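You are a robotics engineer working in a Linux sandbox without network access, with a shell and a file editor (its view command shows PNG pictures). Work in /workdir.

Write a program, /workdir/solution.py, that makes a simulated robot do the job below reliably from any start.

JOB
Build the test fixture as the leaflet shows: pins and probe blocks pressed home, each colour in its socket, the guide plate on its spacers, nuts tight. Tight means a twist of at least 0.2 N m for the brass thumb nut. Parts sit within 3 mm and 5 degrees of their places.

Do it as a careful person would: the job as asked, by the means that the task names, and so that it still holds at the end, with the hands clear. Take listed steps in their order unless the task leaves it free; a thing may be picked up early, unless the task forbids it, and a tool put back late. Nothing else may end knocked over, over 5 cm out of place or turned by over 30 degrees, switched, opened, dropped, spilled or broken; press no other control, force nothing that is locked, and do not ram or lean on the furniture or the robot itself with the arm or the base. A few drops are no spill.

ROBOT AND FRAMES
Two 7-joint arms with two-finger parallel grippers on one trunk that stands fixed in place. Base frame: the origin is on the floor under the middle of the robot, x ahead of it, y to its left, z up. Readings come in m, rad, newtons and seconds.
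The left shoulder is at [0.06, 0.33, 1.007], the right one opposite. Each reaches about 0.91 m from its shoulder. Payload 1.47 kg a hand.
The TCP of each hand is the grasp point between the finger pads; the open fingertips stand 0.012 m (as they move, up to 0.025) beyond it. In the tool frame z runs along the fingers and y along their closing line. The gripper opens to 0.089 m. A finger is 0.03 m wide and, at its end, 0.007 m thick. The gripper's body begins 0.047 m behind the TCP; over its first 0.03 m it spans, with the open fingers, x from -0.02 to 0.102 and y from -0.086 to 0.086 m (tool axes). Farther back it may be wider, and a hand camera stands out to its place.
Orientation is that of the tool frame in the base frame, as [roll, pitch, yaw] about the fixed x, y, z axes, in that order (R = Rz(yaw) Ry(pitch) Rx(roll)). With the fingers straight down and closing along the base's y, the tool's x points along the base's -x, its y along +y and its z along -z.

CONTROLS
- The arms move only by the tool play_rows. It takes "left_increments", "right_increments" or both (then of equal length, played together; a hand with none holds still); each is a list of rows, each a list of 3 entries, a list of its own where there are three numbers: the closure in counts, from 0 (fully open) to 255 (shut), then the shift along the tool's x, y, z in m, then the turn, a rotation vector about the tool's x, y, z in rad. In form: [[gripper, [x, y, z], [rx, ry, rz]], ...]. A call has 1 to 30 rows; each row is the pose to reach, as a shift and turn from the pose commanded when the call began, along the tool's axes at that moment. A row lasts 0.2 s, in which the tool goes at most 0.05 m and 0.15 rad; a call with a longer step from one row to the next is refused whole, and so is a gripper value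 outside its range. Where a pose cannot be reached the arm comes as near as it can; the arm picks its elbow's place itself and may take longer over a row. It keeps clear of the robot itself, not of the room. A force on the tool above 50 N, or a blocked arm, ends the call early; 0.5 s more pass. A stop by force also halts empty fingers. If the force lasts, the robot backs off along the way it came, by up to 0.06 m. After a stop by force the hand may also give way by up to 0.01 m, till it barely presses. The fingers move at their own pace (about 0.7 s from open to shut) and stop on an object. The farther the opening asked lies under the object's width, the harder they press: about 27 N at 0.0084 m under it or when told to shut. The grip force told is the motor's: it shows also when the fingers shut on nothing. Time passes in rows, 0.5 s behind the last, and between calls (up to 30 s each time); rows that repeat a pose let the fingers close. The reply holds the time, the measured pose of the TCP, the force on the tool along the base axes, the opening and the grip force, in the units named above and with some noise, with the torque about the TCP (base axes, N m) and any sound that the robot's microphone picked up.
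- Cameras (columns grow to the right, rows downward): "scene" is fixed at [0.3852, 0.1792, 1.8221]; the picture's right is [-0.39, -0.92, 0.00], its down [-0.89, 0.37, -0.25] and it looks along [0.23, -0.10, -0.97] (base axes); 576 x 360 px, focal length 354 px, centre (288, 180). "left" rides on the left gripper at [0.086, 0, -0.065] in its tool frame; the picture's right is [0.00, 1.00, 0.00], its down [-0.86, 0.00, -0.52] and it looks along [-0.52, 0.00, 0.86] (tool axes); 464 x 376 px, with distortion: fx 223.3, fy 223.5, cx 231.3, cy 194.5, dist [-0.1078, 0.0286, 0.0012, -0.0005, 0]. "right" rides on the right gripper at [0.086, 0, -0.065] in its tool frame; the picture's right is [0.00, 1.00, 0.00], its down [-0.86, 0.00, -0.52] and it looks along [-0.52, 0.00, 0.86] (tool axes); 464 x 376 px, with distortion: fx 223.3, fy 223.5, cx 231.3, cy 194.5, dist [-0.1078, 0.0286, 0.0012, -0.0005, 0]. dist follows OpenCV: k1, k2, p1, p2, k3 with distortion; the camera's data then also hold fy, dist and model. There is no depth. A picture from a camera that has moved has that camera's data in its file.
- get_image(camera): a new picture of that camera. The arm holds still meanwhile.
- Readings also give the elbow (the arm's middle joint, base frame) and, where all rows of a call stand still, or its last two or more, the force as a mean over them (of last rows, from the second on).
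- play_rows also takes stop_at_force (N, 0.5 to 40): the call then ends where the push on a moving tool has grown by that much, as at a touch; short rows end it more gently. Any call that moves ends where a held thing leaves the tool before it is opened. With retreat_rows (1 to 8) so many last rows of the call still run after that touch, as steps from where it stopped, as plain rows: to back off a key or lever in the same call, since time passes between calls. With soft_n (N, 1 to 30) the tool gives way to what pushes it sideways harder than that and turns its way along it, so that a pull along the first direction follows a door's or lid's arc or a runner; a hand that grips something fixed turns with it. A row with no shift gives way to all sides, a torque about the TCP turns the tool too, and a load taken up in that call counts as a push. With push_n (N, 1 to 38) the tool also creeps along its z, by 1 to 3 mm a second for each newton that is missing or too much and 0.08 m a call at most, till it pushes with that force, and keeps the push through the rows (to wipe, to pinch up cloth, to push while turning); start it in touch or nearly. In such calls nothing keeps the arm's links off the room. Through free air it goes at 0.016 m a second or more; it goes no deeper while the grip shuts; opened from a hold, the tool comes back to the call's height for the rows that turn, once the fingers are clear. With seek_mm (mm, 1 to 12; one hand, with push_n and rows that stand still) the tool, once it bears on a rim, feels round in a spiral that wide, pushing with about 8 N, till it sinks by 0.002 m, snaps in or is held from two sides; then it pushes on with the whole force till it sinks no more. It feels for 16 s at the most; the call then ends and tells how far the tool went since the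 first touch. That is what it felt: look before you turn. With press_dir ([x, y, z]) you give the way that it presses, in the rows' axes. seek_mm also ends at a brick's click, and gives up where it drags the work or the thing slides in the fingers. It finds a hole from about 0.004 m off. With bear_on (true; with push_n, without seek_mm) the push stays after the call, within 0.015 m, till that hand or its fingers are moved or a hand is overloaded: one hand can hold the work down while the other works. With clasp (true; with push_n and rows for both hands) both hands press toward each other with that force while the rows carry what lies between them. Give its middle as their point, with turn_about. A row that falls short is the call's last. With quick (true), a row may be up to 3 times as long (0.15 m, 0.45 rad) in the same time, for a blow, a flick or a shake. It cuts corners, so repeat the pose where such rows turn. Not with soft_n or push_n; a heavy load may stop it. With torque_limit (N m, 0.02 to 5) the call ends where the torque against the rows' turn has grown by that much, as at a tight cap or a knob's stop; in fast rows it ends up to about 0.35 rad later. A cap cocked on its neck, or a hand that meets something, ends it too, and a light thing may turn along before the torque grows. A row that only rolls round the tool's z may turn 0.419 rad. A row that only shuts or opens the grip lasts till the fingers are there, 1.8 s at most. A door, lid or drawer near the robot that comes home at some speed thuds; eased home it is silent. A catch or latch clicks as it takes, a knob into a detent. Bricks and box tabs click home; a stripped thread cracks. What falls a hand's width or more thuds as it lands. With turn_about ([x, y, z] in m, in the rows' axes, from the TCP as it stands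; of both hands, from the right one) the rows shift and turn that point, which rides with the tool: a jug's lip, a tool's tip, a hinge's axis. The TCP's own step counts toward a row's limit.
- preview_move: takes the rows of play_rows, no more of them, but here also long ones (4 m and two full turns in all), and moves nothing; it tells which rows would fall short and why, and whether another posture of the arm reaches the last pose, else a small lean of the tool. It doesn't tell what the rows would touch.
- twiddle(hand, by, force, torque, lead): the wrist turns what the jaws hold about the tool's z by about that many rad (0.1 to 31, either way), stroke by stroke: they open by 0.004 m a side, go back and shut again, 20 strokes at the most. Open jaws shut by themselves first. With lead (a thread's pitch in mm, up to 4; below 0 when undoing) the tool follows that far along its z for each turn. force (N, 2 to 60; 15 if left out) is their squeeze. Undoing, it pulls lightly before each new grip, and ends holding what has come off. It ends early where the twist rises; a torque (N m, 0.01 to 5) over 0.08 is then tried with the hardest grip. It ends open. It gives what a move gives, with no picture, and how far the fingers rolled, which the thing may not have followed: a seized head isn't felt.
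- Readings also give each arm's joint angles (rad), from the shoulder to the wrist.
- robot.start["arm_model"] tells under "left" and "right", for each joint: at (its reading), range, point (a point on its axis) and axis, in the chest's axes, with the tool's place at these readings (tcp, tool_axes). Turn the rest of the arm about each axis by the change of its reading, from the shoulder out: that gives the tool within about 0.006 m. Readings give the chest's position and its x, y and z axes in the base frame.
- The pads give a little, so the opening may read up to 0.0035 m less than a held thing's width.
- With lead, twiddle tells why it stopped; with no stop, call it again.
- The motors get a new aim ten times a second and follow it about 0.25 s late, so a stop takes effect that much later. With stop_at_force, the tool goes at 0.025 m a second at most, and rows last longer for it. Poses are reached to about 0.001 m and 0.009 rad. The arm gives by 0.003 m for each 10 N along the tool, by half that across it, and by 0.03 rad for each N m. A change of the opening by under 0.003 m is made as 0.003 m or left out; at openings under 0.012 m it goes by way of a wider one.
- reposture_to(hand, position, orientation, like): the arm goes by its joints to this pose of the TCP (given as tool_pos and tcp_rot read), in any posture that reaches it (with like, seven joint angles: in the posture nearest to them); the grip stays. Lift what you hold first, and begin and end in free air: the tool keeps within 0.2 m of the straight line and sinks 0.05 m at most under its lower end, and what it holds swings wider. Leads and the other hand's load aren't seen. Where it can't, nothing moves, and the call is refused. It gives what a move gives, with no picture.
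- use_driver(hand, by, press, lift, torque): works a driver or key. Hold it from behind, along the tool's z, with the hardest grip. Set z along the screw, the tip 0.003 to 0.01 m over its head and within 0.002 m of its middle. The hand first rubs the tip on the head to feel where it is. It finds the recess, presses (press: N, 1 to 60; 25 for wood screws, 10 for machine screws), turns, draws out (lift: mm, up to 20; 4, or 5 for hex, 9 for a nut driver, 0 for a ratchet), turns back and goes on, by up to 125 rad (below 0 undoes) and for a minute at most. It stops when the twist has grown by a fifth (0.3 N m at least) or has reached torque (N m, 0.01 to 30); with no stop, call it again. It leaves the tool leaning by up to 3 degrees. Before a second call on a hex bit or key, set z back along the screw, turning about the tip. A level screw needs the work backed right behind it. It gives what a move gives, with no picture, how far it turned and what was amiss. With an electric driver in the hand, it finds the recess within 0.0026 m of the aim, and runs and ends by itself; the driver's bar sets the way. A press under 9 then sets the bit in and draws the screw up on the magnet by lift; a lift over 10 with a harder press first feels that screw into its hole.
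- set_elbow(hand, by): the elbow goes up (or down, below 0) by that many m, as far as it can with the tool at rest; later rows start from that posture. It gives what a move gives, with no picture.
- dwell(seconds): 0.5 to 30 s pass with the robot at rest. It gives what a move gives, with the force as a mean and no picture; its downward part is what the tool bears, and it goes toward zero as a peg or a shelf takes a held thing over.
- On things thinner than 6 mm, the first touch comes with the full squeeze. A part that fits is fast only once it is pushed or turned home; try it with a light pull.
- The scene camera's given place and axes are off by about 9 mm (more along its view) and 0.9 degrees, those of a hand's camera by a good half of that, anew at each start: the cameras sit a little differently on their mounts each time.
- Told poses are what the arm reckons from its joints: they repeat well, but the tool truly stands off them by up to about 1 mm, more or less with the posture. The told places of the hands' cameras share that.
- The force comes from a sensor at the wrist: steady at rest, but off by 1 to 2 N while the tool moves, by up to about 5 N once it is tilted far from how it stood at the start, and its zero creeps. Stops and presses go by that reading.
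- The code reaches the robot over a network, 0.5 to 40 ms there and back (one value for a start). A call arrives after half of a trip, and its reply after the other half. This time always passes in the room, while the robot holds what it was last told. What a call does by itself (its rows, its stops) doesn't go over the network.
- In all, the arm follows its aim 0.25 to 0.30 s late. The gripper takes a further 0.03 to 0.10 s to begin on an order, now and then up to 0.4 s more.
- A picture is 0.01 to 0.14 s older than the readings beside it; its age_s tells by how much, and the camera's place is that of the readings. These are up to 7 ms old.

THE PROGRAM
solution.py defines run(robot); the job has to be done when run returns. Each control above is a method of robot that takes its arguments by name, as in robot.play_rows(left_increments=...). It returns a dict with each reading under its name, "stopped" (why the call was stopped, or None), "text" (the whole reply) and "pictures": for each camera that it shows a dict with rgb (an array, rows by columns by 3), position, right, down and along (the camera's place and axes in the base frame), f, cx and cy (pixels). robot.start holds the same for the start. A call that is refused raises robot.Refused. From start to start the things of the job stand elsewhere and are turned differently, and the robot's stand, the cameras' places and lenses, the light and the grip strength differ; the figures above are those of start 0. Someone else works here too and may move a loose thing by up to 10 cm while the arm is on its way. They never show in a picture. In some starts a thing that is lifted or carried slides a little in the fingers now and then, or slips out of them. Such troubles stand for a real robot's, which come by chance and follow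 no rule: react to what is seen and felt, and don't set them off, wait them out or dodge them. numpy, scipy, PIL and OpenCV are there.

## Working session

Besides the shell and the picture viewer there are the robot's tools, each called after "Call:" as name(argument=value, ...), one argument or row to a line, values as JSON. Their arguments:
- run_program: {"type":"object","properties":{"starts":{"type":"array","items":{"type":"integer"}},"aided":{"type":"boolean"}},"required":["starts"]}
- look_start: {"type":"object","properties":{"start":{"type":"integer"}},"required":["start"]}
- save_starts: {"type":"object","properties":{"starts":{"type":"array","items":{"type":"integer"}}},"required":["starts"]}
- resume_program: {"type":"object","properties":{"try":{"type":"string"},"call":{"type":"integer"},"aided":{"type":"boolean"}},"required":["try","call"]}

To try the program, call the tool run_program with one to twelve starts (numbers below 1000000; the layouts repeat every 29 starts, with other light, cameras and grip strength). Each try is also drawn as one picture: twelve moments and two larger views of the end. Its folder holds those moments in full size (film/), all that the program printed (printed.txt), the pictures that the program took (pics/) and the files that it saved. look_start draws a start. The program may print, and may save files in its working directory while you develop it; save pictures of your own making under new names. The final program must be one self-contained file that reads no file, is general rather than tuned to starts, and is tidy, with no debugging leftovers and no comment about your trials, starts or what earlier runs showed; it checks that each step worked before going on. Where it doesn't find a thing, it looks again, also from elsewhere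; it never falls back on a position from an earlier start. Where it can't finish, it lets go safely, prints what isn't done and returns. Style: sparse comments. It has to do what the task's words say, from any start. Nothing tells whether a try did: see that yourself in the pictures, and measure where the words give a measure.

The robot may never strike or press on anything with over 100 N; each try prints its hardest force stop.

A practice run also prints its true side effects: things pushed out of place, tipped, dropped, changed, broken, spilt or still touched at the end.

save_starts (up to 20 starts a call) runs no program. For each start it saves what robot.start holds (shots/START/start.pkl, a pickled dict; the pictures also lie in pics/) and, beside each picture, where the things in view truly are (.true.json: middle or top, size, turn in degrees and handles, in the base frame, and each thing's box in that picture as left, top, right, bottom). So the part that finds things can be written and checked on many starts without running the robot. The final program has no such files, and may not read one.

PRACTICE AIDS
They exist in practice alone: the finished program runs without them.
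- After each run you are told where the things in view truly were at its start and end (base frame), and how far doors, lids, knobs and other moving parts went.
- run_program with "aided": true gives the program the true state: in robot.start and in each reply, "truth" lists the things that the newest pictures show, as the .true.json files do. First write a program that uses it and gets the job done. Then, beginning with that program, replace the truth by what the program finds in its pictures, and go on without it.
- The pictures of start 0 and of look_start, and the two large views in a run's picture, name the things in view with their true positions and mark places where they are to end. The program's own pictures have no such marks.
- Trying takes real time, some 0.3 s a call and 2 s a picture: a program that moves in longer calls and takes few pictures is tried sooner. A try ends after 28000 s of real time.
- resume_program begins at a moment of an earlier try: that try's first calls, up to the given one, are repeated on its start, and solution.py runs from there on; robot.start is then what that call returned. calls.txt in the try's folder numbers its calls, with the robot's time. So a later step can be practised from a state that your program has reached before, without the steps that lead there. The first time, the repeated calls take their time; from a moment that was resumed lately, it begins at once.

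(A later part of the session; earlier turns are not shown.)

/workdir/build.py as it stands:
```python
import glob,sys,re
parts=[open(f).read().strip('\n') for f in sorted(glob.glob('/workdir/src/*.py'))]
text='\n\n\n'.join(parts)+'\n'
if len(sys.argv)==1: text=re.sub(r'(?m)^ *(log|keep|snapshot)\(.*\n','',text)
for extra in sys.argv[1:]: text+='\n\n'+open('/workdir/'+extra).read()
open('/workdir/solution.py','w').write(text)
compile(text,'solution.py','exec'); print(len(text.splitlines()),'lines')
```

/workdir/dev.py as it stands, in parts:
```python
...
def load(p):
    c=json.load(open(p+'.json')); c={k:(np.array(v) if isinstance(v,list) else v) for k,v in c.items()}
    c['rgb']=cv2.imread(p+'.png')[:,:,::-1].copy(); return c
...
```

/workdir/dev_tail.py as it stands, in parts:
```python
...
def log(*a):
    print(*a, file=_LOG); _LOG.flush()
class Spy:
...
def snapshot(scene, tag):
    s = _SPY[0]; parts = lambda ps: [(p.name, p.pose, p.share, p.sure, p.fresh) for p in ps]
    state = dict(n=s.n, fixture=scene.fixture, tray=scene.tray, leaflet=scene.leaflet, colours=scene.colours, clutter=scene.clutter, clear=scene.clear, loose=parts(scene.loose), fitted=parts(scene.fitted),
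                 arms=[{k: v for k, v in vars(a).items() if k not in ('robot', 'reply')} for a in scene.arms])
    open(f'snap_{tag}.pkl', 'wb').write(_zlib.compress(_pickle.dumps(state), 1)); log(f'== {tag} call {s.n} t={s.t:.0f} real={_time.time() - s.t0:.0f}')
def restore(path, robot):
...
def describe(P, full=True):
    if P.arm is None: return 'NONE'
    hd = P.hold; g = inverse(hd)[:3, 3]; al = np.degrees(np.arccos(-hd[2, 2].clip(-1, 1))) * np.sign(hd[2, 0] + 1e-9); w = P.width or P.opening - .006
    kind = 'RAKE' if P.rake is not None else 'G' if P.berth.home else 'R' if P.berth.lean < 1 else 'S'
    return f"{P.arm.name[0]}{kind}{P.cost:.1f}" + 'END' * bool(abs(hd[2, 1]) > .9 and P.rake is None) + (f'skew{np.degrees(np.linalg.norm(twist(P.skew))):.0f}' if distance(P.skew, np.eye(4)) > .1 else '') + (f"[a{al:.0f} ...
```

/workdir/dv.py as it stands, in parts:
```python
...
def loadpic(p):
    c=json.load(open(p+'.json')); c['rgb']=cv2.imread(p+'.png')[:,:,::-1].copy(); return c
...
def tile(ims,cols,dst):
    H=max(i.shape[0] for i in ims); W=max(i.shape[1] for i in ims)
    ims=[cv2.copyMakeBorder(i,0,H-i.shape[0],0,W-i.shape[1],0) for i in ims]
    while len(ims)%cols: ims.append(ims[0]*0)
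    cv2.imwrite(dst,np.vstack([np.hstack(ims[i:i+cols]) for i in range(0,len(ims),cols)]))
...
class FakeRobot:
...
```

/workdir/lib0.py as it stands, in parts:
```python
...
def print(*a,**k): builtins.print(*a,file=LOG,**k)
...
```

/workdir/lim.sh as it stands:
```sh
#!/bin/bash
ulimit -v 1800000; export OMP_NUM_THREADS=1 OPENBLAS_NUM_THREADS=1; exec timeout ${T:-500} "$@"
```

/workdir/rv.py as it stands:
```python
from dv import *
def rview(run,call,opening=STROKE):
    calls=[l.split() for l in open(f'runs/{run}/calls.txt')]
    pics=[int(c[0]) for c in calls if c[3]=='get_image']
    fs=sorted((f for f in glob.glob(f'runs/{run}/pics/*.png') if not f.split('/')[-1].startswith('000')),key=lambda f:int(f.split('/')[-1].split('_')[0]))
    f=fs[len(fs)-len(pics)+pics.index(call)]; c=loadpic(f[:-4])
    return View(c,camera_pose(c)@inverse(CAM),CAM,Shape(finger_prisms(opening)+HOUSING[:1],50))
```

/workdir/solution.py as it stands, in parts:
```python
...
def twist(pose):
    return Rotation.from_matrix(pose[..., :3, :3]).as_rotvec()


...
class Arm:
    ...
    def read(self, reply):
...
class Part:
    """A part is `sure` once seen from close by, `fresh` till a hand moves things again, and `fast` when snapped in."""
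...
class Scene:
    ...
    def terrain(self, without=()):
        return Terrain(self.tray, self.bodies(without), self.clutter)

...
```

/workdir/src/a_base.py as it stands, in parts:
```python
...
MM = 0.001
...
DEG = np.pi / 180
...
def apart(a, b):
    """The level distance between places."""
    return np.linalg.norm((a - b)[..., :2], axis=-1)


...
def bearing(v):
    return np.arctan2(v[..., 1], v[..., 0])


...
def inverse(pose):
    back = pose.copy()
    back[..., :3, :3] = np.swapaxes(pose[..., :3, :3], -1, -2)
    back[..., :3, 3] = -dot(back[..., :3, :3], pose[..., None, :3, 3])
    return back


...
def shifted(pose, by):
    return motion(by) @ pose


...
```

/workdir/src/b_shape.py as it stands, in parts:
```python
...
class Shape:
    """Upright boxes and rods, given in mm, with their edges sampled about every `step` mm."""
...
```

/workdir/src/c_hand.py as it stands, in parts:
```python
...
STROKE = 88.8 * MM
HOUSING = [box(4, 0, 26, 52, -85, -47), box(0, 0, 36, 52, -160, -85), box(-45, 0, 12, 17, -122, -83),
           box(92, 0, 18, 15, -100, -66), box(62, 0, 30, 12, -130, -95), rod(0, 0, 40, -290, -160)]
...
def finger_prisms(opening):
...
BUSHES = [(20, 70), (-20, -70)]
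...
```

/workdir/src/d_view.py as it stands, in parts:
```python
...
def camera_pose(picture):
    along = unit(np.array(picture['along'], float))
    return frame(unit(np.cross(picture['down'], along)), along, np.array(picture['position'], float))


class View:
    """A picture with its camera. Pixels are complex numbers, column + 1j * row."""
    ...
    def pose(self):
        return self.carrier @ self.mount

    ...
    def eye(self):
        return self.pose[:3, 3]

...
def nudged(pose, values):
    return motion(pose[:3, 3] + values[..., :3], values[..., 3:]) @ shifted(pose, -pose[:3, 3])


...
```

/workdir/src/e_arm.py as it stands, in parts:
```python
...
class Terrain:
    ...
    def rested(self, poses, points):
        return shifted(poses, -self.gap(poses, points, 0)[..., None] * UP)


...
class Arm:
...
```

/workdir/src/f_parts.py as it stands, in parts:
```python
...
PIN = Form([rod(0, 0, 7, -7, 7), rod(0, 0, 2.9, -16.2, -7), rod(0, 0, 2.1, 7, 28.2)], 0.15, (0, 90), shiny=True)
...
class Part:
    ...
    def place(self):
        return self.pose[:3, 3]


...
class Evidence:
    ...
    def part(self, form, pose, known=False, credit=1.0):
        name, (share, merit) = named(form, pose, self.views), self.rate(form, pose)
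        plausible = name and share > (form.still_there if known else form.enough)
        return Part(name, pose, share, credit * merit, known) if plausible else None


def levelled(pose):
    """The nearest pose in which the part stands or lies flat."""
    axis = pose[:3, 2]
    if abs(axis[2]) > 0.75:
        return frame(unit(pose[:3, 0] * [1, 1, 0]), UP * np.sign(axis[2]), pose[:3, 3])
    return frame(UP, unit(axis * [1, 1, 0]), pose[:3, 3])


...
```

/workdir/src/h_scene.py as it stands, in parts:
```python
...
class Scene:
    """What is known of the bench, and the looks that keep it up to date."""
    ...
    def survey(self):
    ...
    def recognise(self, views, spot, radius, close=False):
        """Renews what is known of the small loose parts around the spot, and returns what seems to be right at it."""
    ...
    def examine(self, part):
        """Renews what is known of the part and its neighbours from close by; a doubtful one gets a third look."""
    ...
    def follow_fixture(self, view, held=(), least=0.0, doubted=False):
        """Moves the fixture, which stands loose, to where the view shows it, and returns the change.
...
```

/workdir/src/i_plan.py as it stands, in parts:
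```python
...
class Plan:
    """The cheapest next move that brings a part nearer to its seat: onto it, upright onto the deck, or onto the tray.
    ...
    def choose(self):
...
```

View /workdir/v/a.png

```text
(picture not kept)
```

```bash
cd /workdir && cat q1.py; ls -d runs/*_start{7,36,65,94,123,152,181} 2>/dev/null; for d in $(ls -d runs/0[34]*_start{7,36,65,94,123} 2>/dev/null); do echo $d; grep ">> plan\|ahead\|^== 2" $d/log.txt | head -14; done
```

```text
from dv import *
import sys,copy
STUCK=[]
def mkscene(n,seed=0):
    if os.path.exists(f'data/snap{n}.pkl'):
        sc=restore(f'data/snap{n}.pkl',None); known=[(p.name,p.pose,p.share) for p in sc.loose]; K=sc.fixture
    else:
        sc=Scene(FakeRobot()); K=true_kit(n); sc.fixture=sc.tray=K
        sc.leaflet=sc.at(215,-80,-7)@motion(0,-LEAFLET_LEAN*Y); known=pickle.load(open(f'data/s{n}.pkl','rb')) if os.path.exists(f'data/s{n}.pkl') else []
    sc.mishaps=[]; sc.colours=[dict(b='blue',r='red',y='yellow')[c] for c in 'brbybrryy']
    T=json.load(open(f'shots/{n}/pics/000_scene.true.json'))['things']; rnd=np.random.default_rng(seed)
    sc.loose=[Part('plate',sc.at(55,256.3,-34))]; G=sc.terrain()
    for t in T:
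        w=t['name'].split(); name=w[0]+' block' if w[-1]=='block' else w[-1]
        if name not in FORMS or name=='plate': continue
        c=np.array(t['centre']); f=FORMS[name]
        k=[p for nm,p,_ in known if nm==name and np.linalg.norm(p[:3,3]-c)<.012]
        if k: sc.loose.append(Part(name,k[0])); continue
        best=None
        for yaw in ([t['yaw']+180] if f is BLOCK and t['tilt']==90 else [])+list(rnd.uniform(0,360,30)):
            p=motion(c,Rotation.from_euler('ZY',[yaw,t['tilt']],degrees=True).as_rotvec())
            p=p@motion(-(f.head-f.foot)/2*UP); g=abs(G.gap(p,f.skin,0))
            if best is None or g<best[0]-.0007: best=g,p
        sc.loose.append(Part(name,G.rested(best[1],f.skin))); sc.loose[-1].guess=1
    nuts=sorted([(s,p) for nm,p,s in known if nm=='nut' and s>.5 and min(apart(p[:3,3],q.place) for q in sc.loose)>.018],key=lambda k:-k[0])
    sc.loose+=[Part('nut',p if p[2,2]>-.5 else motion(p[:3,3])) for s,p in nuts[:4]]
    return sc
def go(n):
    sc=mkscene(n); out=[]; tt=0; moves=0; worst=0
    steps=[('pin',b) for b in BUSHES]+[(c+' block',s) for c in COLOURS for s,k in zip(SOCKETS,sc.colours) if k==c]+[('spacer',s) for s in STUDS]+[('plate',(0,0))]+[('nut',s) for s in STUDS]
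    steps=steps[:int(os.environ.get('K',99))]
    def aside(scene,part):
        txt=f'   aside {part.name} {((part.place-sc.fixture[:3,3])*1e3).round()[:2]}'
        for k in range(3):
            P=Plan(scene,part,None).choose(); txt+=' '+describe(P,V)
            if P.arm is None: break
            if P.rake is None: part.pose=P.target; break
            part.pose=P.terrain.rested(shifted(part.pose,P.rake-5*MM*unit(P.rake)),part.form.skin)
        out.append(txt)
    import dv; dv.set_aside=aside; clear_ahead(sc,steps)
    for name,seat in steps:
        if not any(p.name==name for p in sc.loose): continue
        part=min([p for p in sc.loose if p.name==name],key=lambda p:apart(p.place,sc.at(*seat,0)[:3,3])); txt=''; odd=False
        where=((part.place-sc.fixture[:3,3])*1e3).round()[:2].astype(int).tolist()
        for k in range(6):
            t0=time.time(); P=Plan(sc,part,seat); ok=P.choose().arm; tt+=time.time()-t0
            if not ok: txt+=f' STUCK'; odd=True; break
            for a in sc.arms: a.parked=a is not P.arm
            txt+=' '+describe(P,V); moves+=1
            if P.rake is not None: part.pose=P.terrain.rested(shifted(part.pose,P.rake-5*MM*unit(P.rake)),part.form.skin); txt+=str((P.rake[:2]*1e3).round()); odd=True; continue
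            berth=P.berth; part.pose=P.target; odd|=P.cost>17 or berth.home and P.cost>7 or k>2
            if berth.home: break
        else: odd=True
        part.pose=sc.at(*seat,SEATS[part.form][0]-7.5*(name=='nut'))
        sc.loose.remove(part); sc.fitted.append(part)
        if odd or V: out.append('   '+'?'*hasattr(part,'guess')+f'{name} {where}->{seat}:{txt}')
    return '\n'.join([f'{n} {sc.fixture[:2,3]} moves {moves} cpu {tt:.0f} mem {__import__("resource").getrusage(0).ru_maxrss>>10}']+out)
V='v' in sys.argv
if __name__=='__main__':
    for n in sys.argv[1:]:
        if n!='v': print(go(int(n)),flush=True)
runs/021_start7
runs/033_start7
runs/034_start7
runs/035_start36
runs/037_start65
runs/033_start7
runs/034_start7
>> plan pin [131.  -7. -39.] rR10.6END[a90 x-12 d4]
>> plan pin [-123.  205.  -39.] lG2.3[a86 x-25 d2]
>> plan pin [ 122. -324.  -39.] rR6.0[a-80 x-4 d3]
>> plan pin [ 116. -323.  -39.] rR6.1[a-80 x-8 d3]
>> plan pin [-120.  205.  -39.] rG2.8[a90 x-24 d3]
>> plan pin [-115.  177.  -39.] rG3.8[a90 x-24 d3]
== 2 call 383 t=641 real=1227
runs/035_start36
   ahead yellow block [ -85. -144.  -36.] 0.5
>> plan pin [131.  -7. -39.] rR10.6END[a90 x-12 d4]
>> plan pin [-121.  206.  -39.] lG2.3[a86 x-25 d2]
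>> plan pin [ 122. -325.  -39.] rR6.0[a-80 x-4 d3]
>> plan pin [-119.  206.  -39.] rG1.5[a90 x-24 d3]
== 2 call 184 t=278 real=584
>> plan blue block [ -78. -197.  -37.] rS5.5[a80 x-4 d4]
>> plan blue block [ 18. -90.  16.] rG1.0[a10 x-4 d4]
>> plan blue block [ 122. -264.  -37.] rR10.1[a-40 x-12 d4t]
>> plan blue block [-120.  206.  -37.] rS4.4[a80 x-4 d4]
>> plan blue block [ 19. -90.  16.] rG0.5[a5 x-0 d5]
>> plan blue block [ -57. -345.  -38.] rS4.3[a80 x-4 d4]
>> plan blue block [ 19. -90.  16.] rG0.3[a0 x-0 d5]
>> plan red block [ 126. -221.  -37.] rS5.8[a60 x-0 d-1]
runs/037_start65
   ahead yellow block [ -85. -145.  -36.] 0.5
>> plan pin [129.  -7. -40.] rR10.7END[a90 x-12 d4]
>> plan pin [-119.  205.  -39.] lG2.3[a86 x-25 d2]
>> plan pin [ 122. -325.  -38.] rR5.9[a-70 x-8 d3]
>> plan pin [-119.  206.  -39.] rG1.5[a90 x-24 d3]
== 2 call 183 t=282 real=484
>> plan blue block [ -78. -196.  -38.] rS4.7[a80 x-4 d4]
>> plan blue block [ 19. -90.  16.] rG1.0[a10 x-4 d4]
>> plan blue block [ 122. -263.  -36.] rR10.3[a-40 x-12 d2t]
>> plan blue block [-120.  206.  -37.] rS4.3[a80 x-4 d4]
>> plan blue block [ 18. -92.  16.] rG0.5[a5 x-0 d5]
>> plan blue block [ -58. -346.  -37.] rS4.2[a80 x-4 d4]
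>> plan blue block [ 18. -90.  16.] rG0.2[a0 x-0 d5]
>> plan red block [ 126. -221.  -37.] rS5.7[a60 x0 d1]grep: runs/033_start7/log.txt: No such file or directory
```

Call:
save_starts(
  starts=[210],
)

```text
shots/210: start.pkl, pics/000_scene.true.json, pics/000_right.true.json, pics/000_left.true.json
```

```bash
cd /workdir && cat > n14.py <<'EOF'
from rv import *
import dv
for n in (7,210):
    st=pickle.load(open(f'shots/{n}/start.pkl','rb')); print(n,st['chest position'],st['arm_model']['right']['point'][0])
sc=restore('runs/037_start65/snap_0.pkl',FakeRobot()); K=sc.fixture; print(K[:3,3])
pin=min([p for p in sc.loose if p.name=='pin'],key=lambda p:abs(p.place[1]-K[1,3]+.007)); print(pin.pose)
base=pin.pose.copy()
for dx in (-2,0,2):
  for yaw in (-6,-3,0,3,6):
    pin.pose=nudged(base,np.r_[dx*MM,0,0,0,0,yaw*DEG]); t=time.time()
    P=Plan(sc,pin,BUSHES[0]).choose(); print(dx,yaw,describe(P),P.rake,round(time.time()-t,1),flush=True)
EOF
./lim.sh python3 n14.py
```

```text
7 [-0.0, -0.0001, 1.0069] [0.06, -0.33, 0.0]
210 [-0.0, -0.0, 1.007] [0.06, -0.33, 0.0]
[ 0.7  -0.07  0.8 ]
[[ 0.   -1.   -0.07  0.83]
 [ 0.    0.07 -1.   -0.08]
 [ 1.    0.    0.    0.76]
 [ 0.    0.    0.    1.  ]]
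-2 -6 rR10.7END[a90 x-12 d4] None 1.1
-2 -3 rR10.7END[a90 x-12 d4] None 1.0
-2 0 rR10.6END[a90 x-12 d4] None 0.9
-2 3 rR10.6END[a90 x-12 d4] None 1.0
-2 6 rR10.6END[a90 x-12 d4] None 0.9
0 -6 rR10.8END[a90 x-12 d4] None 1.0
0 -3 rR10.6END[a90 x-12 d4] None 0.9
0 0 rR10.6END[a90 x-12 d4] None 1.0
0 3 rR10.6END[a90 x-12 d4] None 0.9
0 6 rR10.6END[a90 x-12 d4] None 1.0
2 -6 rR10.9END[a90 x-12 d4] None 1.0
2 -3 rR10.6END[a90 x-12 d4] None 1.1
2 0 rR10.6END[a90 x-12 d4] None 1.0
2 3 rR10.6END[a90 x-12 d4] None 1.1
2 6 rR10.6END[a90 x-12 d4] None 1.0
```

```bash
cd /workdir && cat > dev_stop.py <<'EOF'
_co = carry_out
def carry_out(scene, plan):
    snapshot(scene, 'plan')
    log('>> plan', plan.part.name, ((plan.part.place - scene.fixture[:3, 3]) * 1e3).round(), describe(plan))
    raise SystemExit
_run = run
def run(robot):
    try: _run(Spy(robot))
    except SystemExit: pass
EOF
python3 build.py dev_tail.py dev_stop.py
```

```text
2123 lines
```

Call:
run_program(
  starts=[210],
)

```text
start 210: the program ran to its end; ended at 146 s after 79 calls; force stops 0; side effects: none; picture: runs/047_start210/film.png
truly, at the start (base frame, m): green guide plate middle [0.75, 0.186, 0.784], turned -90.0 degrees; white spacer middle [0.601, 0.243, 0.774], turned 27.0 degrees; white spacer middle [0.593, 0.2, 0.774], turned 8.0 degrees; white spacer middle [0.584, -0.083, 0.774], turned -166.0 degrees; white spacer middle [0.526, 0.081, 0.774], turned -61.0 degrees; blue probe block middle [0.815, -0.337, 0.767], turned 51.0 degrees; red probe block middle [0.731, -0.458, 0.759], turned 48.0 degrees; blue probe block middle [0.621, -0.266, 0.767], turned -165.0 degrees; yellow probe block middle [0.494, -0.026, 0.759], turned 174.0 degrees; blue probe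 block middle [0.636, -0.412, 0.767], turned -64.0 degrees; red probe block middle [0.819, -0.295, 0.767], turned 58.0 degrees; red probe block middle [0.776, -0.41, 0.767], turned -18.0 degrees; yellow probe block middle [0.57, -0.365, 0.767], turned 82.0 degrees; yellow probe block middle [0.612, -0.211, 0.767], turned -118.0 degrees; tooling pin middle [0.825, -0.084, 0.765], turned -173.0 degrees; tooling pin middle [0.81, -0.395, 0.765], turned 101.0 degrees
truly, at the end (base frame, m): green guide plate middle [0.75, 0.186, 0.784], turned -90.0 degrees; white spacer middle [0.601, 0.243, 0.774], turned 27.0 degrees; white spacer middle [0.593, 0.2, 0.774], turned 8.0 degrees; white spacer middle [0.584, -0.083, 0.774], turned -166.0 degrees; white spacer middle [0.526, 0.081, 0.774], turned -61.0 degrees; blue probe block middle [0.815, -0.337, 0.767], turned 51.0 degrees; red probe block middle [0.731, -0.458, 0.759], turned 48.0 degrees; blue probe block middle [0.621, -0.266, 0.767], turned -165.0 degrees; yellow probe block middle [0.494, -0.026, 0.759], turned 174.0 degrees; blue probe block middle [0.636, -0.412, 0.767], turned -64.0 degrees; red probe block middle [0.776, -0.41, 0.767], turned -18.0 degrees; yellow probe block middle [0.612, -0.211, 0.767], turned -118.0 degrees; tooling pin middle [0.825, -0.084, 0.765], turned -173.0 degrees; tooling pin middle [0.81, -0.395, 0.765], turned 101.0 degrees; brass thumb nut middle [0.572, 0.016, 0.766], turned -130.0 degrees; brass thumb nut middle [0.5, 0.141, 0.758], turned 166.0 degrees
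```

```bash
cd /workdir; cp final_045.py solution.py; grep -v "^  #\|spot" runs/046_start210/log.txt | cut -c1-260; cat > n15.py <<'EOF'
from rv import *
ims=[]
for p in ('runs/037_start65/snap_0.pkl','runs/046_start210/snap_plan.pkl'):
    sc=restore(p,FakeRobot()); K=sc.fixture
    pin=min([p for p in sc.loose if p.name=='pin'],key=lambda p:abs(p.place[1]-K[1,3]+.007)); print(pin.pose*[1,1,1,1000],sc.leaflet[:3,3]*1e3,twist(sc.leaflet)/DEG,K[:3,3]*1e3,sc.tray[:3,3]*1e3)
    P=Plan(sc,pin,BUSHES[0]).choose(); print(describe(P),P.rake)
    h=P.terrain.heights[250:850,500:1100][::-1,::-1]; ims.append(cv2.applyColorMap(np.uint8(((h-.74)*1200).clip(0,255)),cv2.COLORMAP_JET))
tile(ims,2,'v/a.png')
EOF
./lim.sh python3 n15.py
```

```text
[[   0.     -1.     -0.07  826.32]
 [   0.      0.07   -1.    -76.96]
 [   1.      0.      0.    764.79]
 [   0.      0.      0.   1000.  ]] [ 901.13 -219.32  796.35] [ -3.8  -57.99  -7.22] [695.69 -69.79 803.45] [695.45 -69.43 803.04]
rR10.6END[a90 x-12 d4] Nonegrep: runs/046_start210/log.txt: No such file or directory
Traceback (most recent call last):
  File "/workdir/n15.py", line 4, in <module>
    sc=restore(p,FakeRobot()); K=sc.fixture
  File "<string>", line 2, in restore
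FileNotFoundError: [Errno 2] No such file or directory: 'runs/046_start210/snap_plan.pkl'
```

View /workdir/v/a.png

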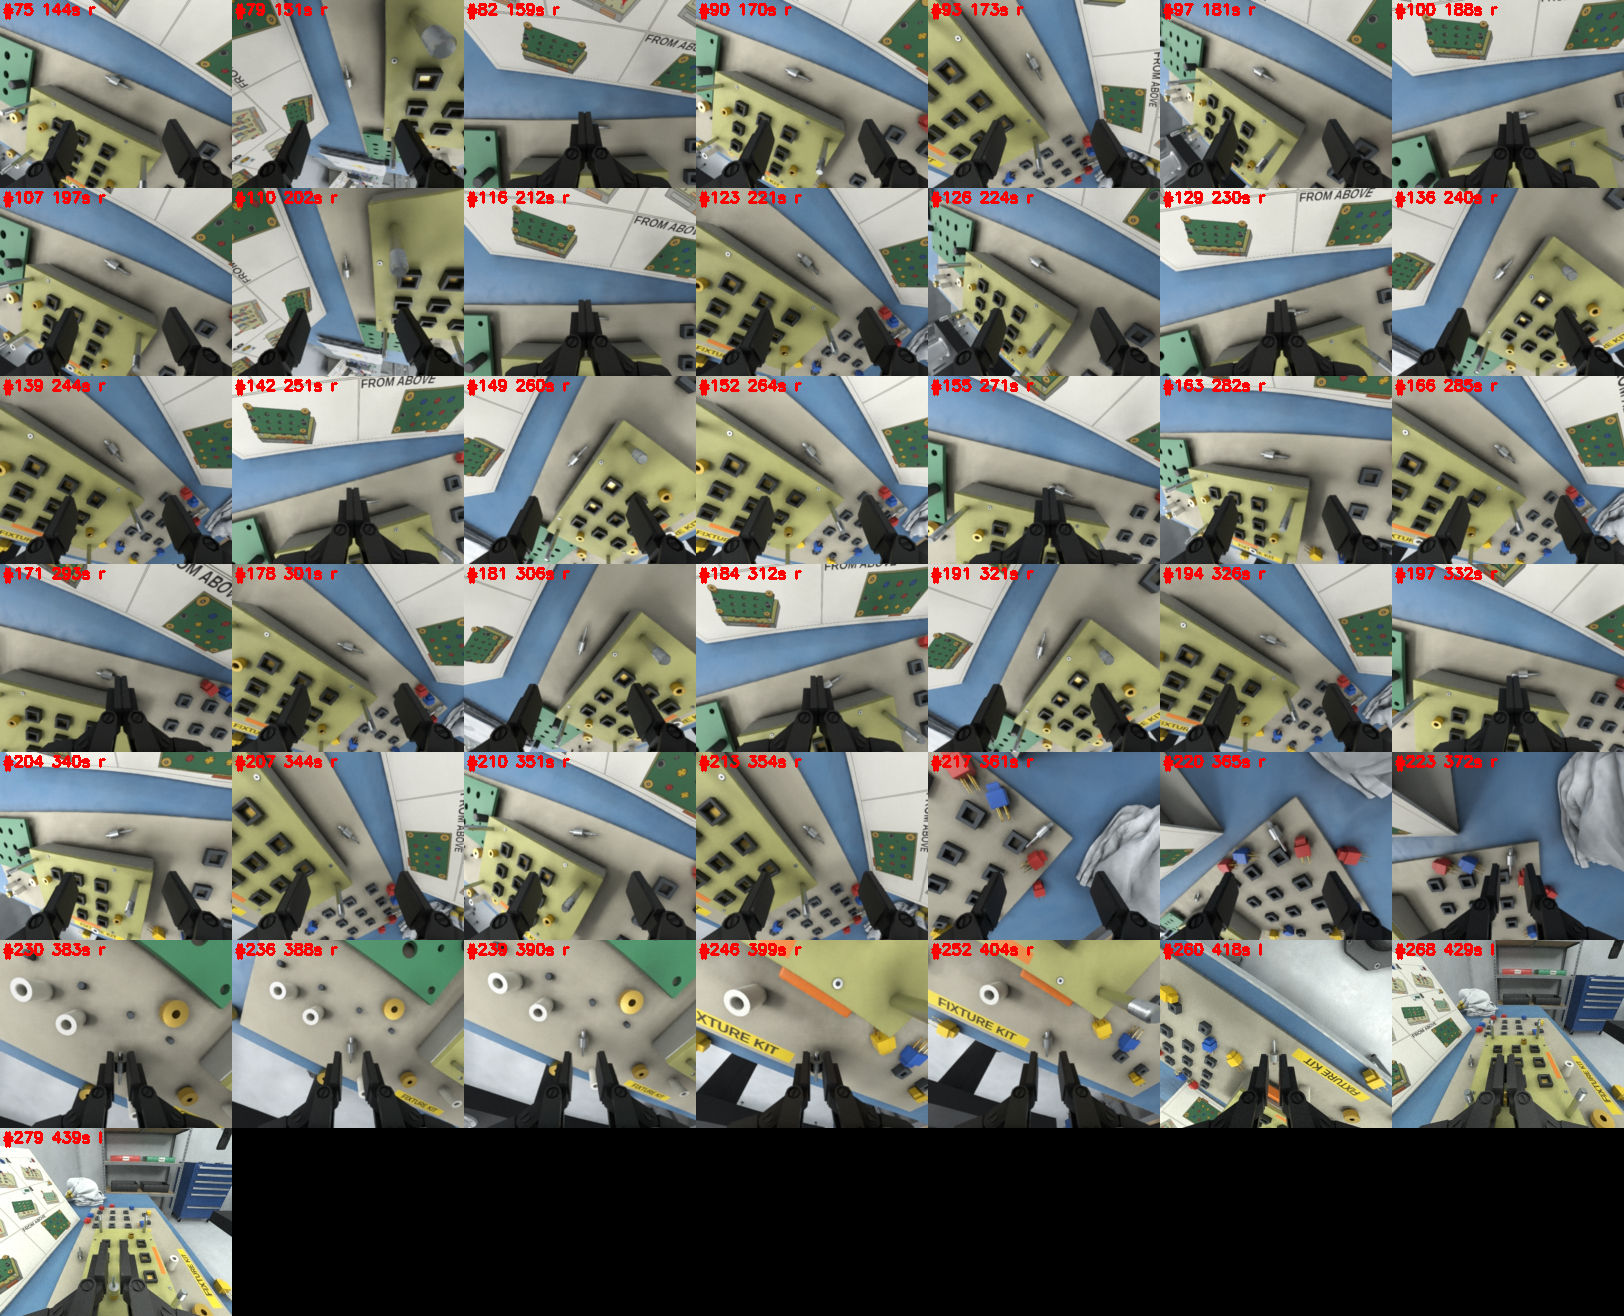

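```bash
cd /workdir && grep -v "^  #\|spot" runs/047_start210/log.txt | cut -c1-200; sed -i 's/046_start210/047_start210/' n15.py; ./lim.sh python3 n15.py
```

```text
   acquaint left [ 0.6951 -0.0698  0.8038] [0.65, 0.65, 0.67, 0.66]
   acquaint right [ 0.6952 -0.0701  0.8038] [0.7, 0.71, 0.64, 0.71]
   plate [ 55.1 256.  -33.7] [   0.3    0.1 -180. ] 0.81 7370
   seen [('yellow block', [-201.0, 41.0, -44.0], 0.39), ('nut', [-171.0, 390.0, -45.0], 0.68), ('yellow block', [-125.0, -291.0, -37.0], 0.31), ('nut', [-195.0, 211.0, -46.0], 0.58), ('blue block', [-
   ahead yellow block [ -85. -144.  -37.] 0.6
== 0 call 72 t=106 real=198
   fixture [ 0.3 -0.1  0.1] [-0.    0.   -0.02] 0.7 2523
   seen [('pin', [131.0, -7.0, -39.0], 0.33)]
== plan call 79 t=146 real=227
>> plan pin [131.  -7. -39.] rR10.7END[a90 x-12 d4]
[[   0.     -1.     -0.07  826.32]
 [   0.      0.07   -1.    -76.96]
 [   1.      0.      0.    764.79]
 [   0.      0.      0.   1000.  ]] [ 901.13 -219.32  796.35] [ -3.8  -57.99  -7.22] [695.69 -69.79 803.45] [695.45 -69.43 803.04]
rR10.6END[a90 x-12 d4] None
[[   0.     -1.     -0.08  825.72]
 [   0.      0.08   -1.    -76.92]
 [   1.      0.      0.    764.6 ]
 [   0.      0.      0.   1000.  ]] [ 899.88 -218.94  796.81] [ -3.69 -57.98  -7.  ] [695.12 -69.79 803.77] [694.86 -69.51 803.72]
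rR10.7END[a90 x-12 d4] None
```

```bash
cd /workdir && cat > replay.py <<'EOF'
from rv import *
import dv,sys
def replay(run,n):
    fs=sorted((f for f in glob.glob(f'runs/{run}/pics/*.png') if not f.split('/')[-1].startswith('000')),key=lambda f:int(f.split('/')[-1].split('_')[0]))
    R=FakeRobot(); R.start=pickle.load(open(f'shots/{n}/start.pkl','rb')); sc=Scene(R); told={a.name:a.mount for a in sc.arms}; it=iter(fs)
    def overview():
        c=loadpic(next(it)[:-4]); return View(c,camera_pose(c),np.eye(4))
    def look_at(arms,*a,**k):
        f=next(it); c=loadpic(f[:-4]); arm=[a for a in sc.arms if a.name in f.split('_')[-1]][0]
        arm.pose=arm.aim=shifted(camera_pose(c)@inverse(told[arm.name]),arm.bias)
        return arm,View(c,arm.pose,arm.mount,Shape(finger_prisms(STROKE)+HOUSING[:1],50))
    sc.overview,sc.look_at=overview,look_at
    sc.survey(); return sc
if __name__=='__main__':
    sc=replay('045_start210',210); K=sc.fixture
    print(sc.leaflet[:3,3]*1e3,twist(sc.leaflet)/DEG,K[:3,3]*1e3,sc.tray[:3,3]*1e3,sc.arms[1].bias)
    print([(p.name,((p.place-K[:3,3])*1e3).round().tolist()) for p in sc.loose if p.place[0]>K[0,3]+.08])
    pin=min(sc.loose,key=lambda p:apart(p.place,np.array([.825,-.077,0]))); sc.examine(pin)
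    pin=min(sc.loose,key=lambda p:apart(p.place,np.array([.825,-.077,0]))); print(pin.name,pin.pose*[1,1,1,1000])
    sc.arms[0].parked=True
    P=Plan(sc,pin,BUSHES[0]).choose(); print(describe(P),P.rake)
    del sc.overview,sc.look_at
    pickle.dump({k:v for k,v in vars(sc).items() if k in('fixture','tray','leaflet','clutter','clear')}|dict(loose=[(p.name,p.pose) for p in sc.loose]),open('data/r210.pkl','wb'))
    ims=[]
    for T in (P.terrain,restore('runs/047_start210/snap_plan.pkl',FakeRobot()).terrain()):
        h=T.heights[250:850,500:1100][::-1,::-1]; ims.append(cv2.applyColorMap(np.uint8(((h-.74)*1200).clip(0,255)),cv2.COLORMAP_JET))
    tile(ims,2,'v/a.png')
EOF
T=400 ./lim.sh python3 replay.py
```

```text
[ 899.87 -219.28  796.77] [ -3.79 -57.98  -7.17] [694.86 -69.38 803.79] [694.52 -69.02 803.67] [ 0.  0. -0.]
[('red block', [125.0, -222.0, -36.0]), ('blue block', [122.0, -264.0, -36.0]), ('red block', [85.0, -341.0, -37.0]), ('pin', [122.0, -326.0, -39.0]), ('pin', [131.0, -7.0, -38.0]), ('pin', [80.0, 412.0, -39.0])]
pin [[   0.     -1.     -0.08  825.8 ]
 [   0.      0.08   -1.    -76.22]
 [   1.     -0.      0.    765.01]
 [   0.      0.      0.   1000.  ]]
rR10.6END[a90 x-12 d4] None
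```

```bash
cd /workdir && cat > n16.py <<'EOF'
from rv import *
import sys
sc=restore('runs/047_start210/snap_plan.pkl',FakeRobot()); K=sc.fixture
d=pickle.load(open('data/r210.pkl','rb')); loose=d.pop('loose'); vars(sc).update(d); sc.loose=[Part(n,p) for n,p in loose]
pin=min(sc.loose,key=lambda p:apart(p.place,np.array([.825,-.077,0]))); base=pin.pose.copy(); T=sc.terrain([pin])
for dz,tilt,yaw in [(0,0,0),(-.5,0,0),(-1,0,0),(-1.5,0,0),(0,3,0),(0,-3,0),(0,6,0),(0,-6,0),(0,10,0),(0,-10,0),(0,0,15),(0,0,-15),(0,0,30),(0,0,-30),(0,0,45),(0,0,-45),(0,0,90)]:
    pin.pose=nudged(base,np.r_[0,0,dz*MM,tilt*DEG,0,yaw*DEG]); t=time.time()
    P=Plan(sc,pin,BUSHES[0]).choose(); print(dz,tilt,yaw,describe(P),P.rake,round(time.time()-t,1),flush=True)
v=rview('045_start210',82); print((v.carrier-K)[:3,3]*1e3,v.carrier[:3,:3])
EOF
T=400 ./lim.sh python3 n16.py; diff <(python3 - <<'EOF'
print(open('/workdir/final_045.py').read(),end='')
EOF
) runs/045_start210/solution.py && echo same
```

```text
0 0 0 rR10.6END[a90 x-12 d4] None 1.4
-0.5 0 0 rR10.7END[a90 x-12 d4] None 1.0
-1 0 0 rR10.7END[a90 x-12 d4] None 0.9
-1.5 0 0 rRAKE32.2[a-88 x-25 d1t] [-0.02 -0.04  0.  ] 1.2
0 3 0 rRAKE32.1[a-90 x-25 d0t] [-0.02 -0.04  0.  ] 1.3
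0 -3 0 rRAKE32.2[a-85 x-25 d0t] [-0.02 -0.04  0.  ] 1.4
0 6 0 rRAKE32.6[a-93 x-13 d-7t] [ 0.01 -0.04  0.  ] 1.2
0 -6 0 rRAKE32.1[a-75 x-17 d-5t] [ 0.01 -0.04  0.  ] 1.4
0 10 0 rRAKE31.7[a-96 x-18 d-5t] [-0.   -0.04  0.  ] 1.2
0 -10 0 rRAKE32.2[a-71 x-15 d-7t] [ 0.01 -0.04  0.  ] 1.4
0 0 15 rR10.8END[a90 x-12 d4] None 1.1
0 0 -15 rR12.1END[a90 x-12 d4] None 1.2
0 0 30 rR11.1END[a90 x-12 d4] None 1.0
0 0 -30 rR13.9skew30[a-60 x-8 d2] None 1.0
0 0 45 rR13.2skew30[a120 x-8 d2] None 1.0
0 0 -45 rR11.9skew15[a-60 x-8 d2] None 1.0
0 0 90 rR6.7[a120 x-8 d2] None 0.3
[140.14   7.92  40.59] [[ 0.87 -0.    0.5 ]
 [-0.   -1.    0.  ]
 [ 0.5  -0.   -0.87]]
same
```

```bash
cd /workdir && cat > n17.py <<'EOF'
from replay import *
import replay as rp
sc=replay('045_start210',210); K=sc.fixture; arm=sc.arms[1]; R=FakeRobot(); R.start=pickle.load(open('shots/210/start.pkl','rb')); told=Arm(R,'right').mount
def view(call):
    v=rview('045_start210',call); v.carrier=shifted(v.pose@inverse(told),arm.bias); v.mount=arm.mount; return v
sc.arms[0].parked=True
for calls in ((75,79),(90,93,97),(107,110),(123,126),(136,139),(149,152),(163,166),(178,181),(191,194),(204,207)):
    pin=min(sc.loose,key=lambda p:apart(p.place,np.array([.825,-.09,0])))
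    vs=[view(c) for c in calls]; sc.follow_fixture(vs[0],least=4*MM); sc.recognise(vs,pin.place,45*MM,close=True)
    pin=min(sc.loose,key=lambda p:apart(p.place,np.array([.825,-.09,0])))
    P=Plan(sc,pin,BUSHES[0]).choose(); old=pin.pose
    pin.pose=P.terrain.rested(levelled(old),PIN.skin); Q=Plan(sc,pin,BUSHES[0]).choose(); new=pin.pose; pin.pose=old
    print(calls,pin.name,round(pin.share,2),((pin.place-K[:3,3])*1e3).round(1),'tilt',np.degrees(np.arcsin(old[2,2])).round(1),'yaw',np.degrees(bearing(old[:3,2])).round(),describe(P),'| lev',((new-old)[2,3]*1e3).round(1),describe(Q),flush=True)
    if P.rake is not None: pin.pose=shifted(pin.pose,.8*P.rake)
EOF
T=400 ./lim.sh python3 n17.py
```

```text
(75, 79) pin 0.32 [130.9  -6.8 -38.8] tilt 0.0 yaw -95.0 rR10.6END[a90 x-12 d4] | lev -0.3 rR10.6END[a90 x-12 d4]
(90, 93, 97) pin 0.3 [114.6  -6.2 -38.5] tilt 0.0 yaw -96.0 rR12.4END[a90 x-12 d4t] | lev -0.6 rRAKE31.9[a-87 x-13 d-7t]
(107, 110) pin 0.35 [122.3 -16.8 -39.3] tilt 0.0 yaw -101.0 rRAKE32.7[a-85 x-25 d1t] | lev 0.2 rRAKE32.7[a-85 x-25 d1t]
(123, 126) pin 0.29 [108.4 -19.7 -38.9] tilt 0.0 yaw -98.0 rRAKE33.3[a93 x-21 d-1t] | lev -0.2 rRAKE33.4[a93 x-21 d-1t]
(136, 139) pin 0.32 [104.  -26.9 -39.3] tilt 0.0 yaw -104.0 rRAKE34.4[a90 x-25 d1t] | lev 0.1 rRAKE34.4[a90 x-25 d1t]
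(149, 152) pin 0.25 [100.5 -29.8 -39.2] tilt -0.0 yaw -105.0 rRAKE33.1[a-83 x-16 d-4t] | lev 0.1 rRAKE33.1[a-83 x-16 d-4t]
(163, 166) pin 0.29 [106.6 -44.2 -38.8] tilt 0.0 yaw -96.0 rRAKE33.7[a-85 x-16 d-4t] | lev -0.4 rRAKE33.7[a-85 x-16 d-4t]
(178, 181) pin 0.3 [104.5 -30.5 -38.4] tilt -0.5 yaw -76.0 rRAKE33.2[a105 x-17 d-4t] | lev -0.8 rRAKE33.4[a104 x-17 d-4t]
(191, 194) pin 0.27 [103.8 -33.9 -38.5] tilt 0.0 yaw -78.0 rRAKE33.3[a103 x-17 d-4t] | lev -0.6 rRAKE33.4[a103 x-17 d-4t]
(204, 207) pin 0.27 [108.9 -46.8 -38.8] tilt 0.0 yaw -75.0 rRAKE37.9[a-90 x-11 d-6t] | lev -0.3 rRAKE38.0[a-90 x-11 d-6t]
```

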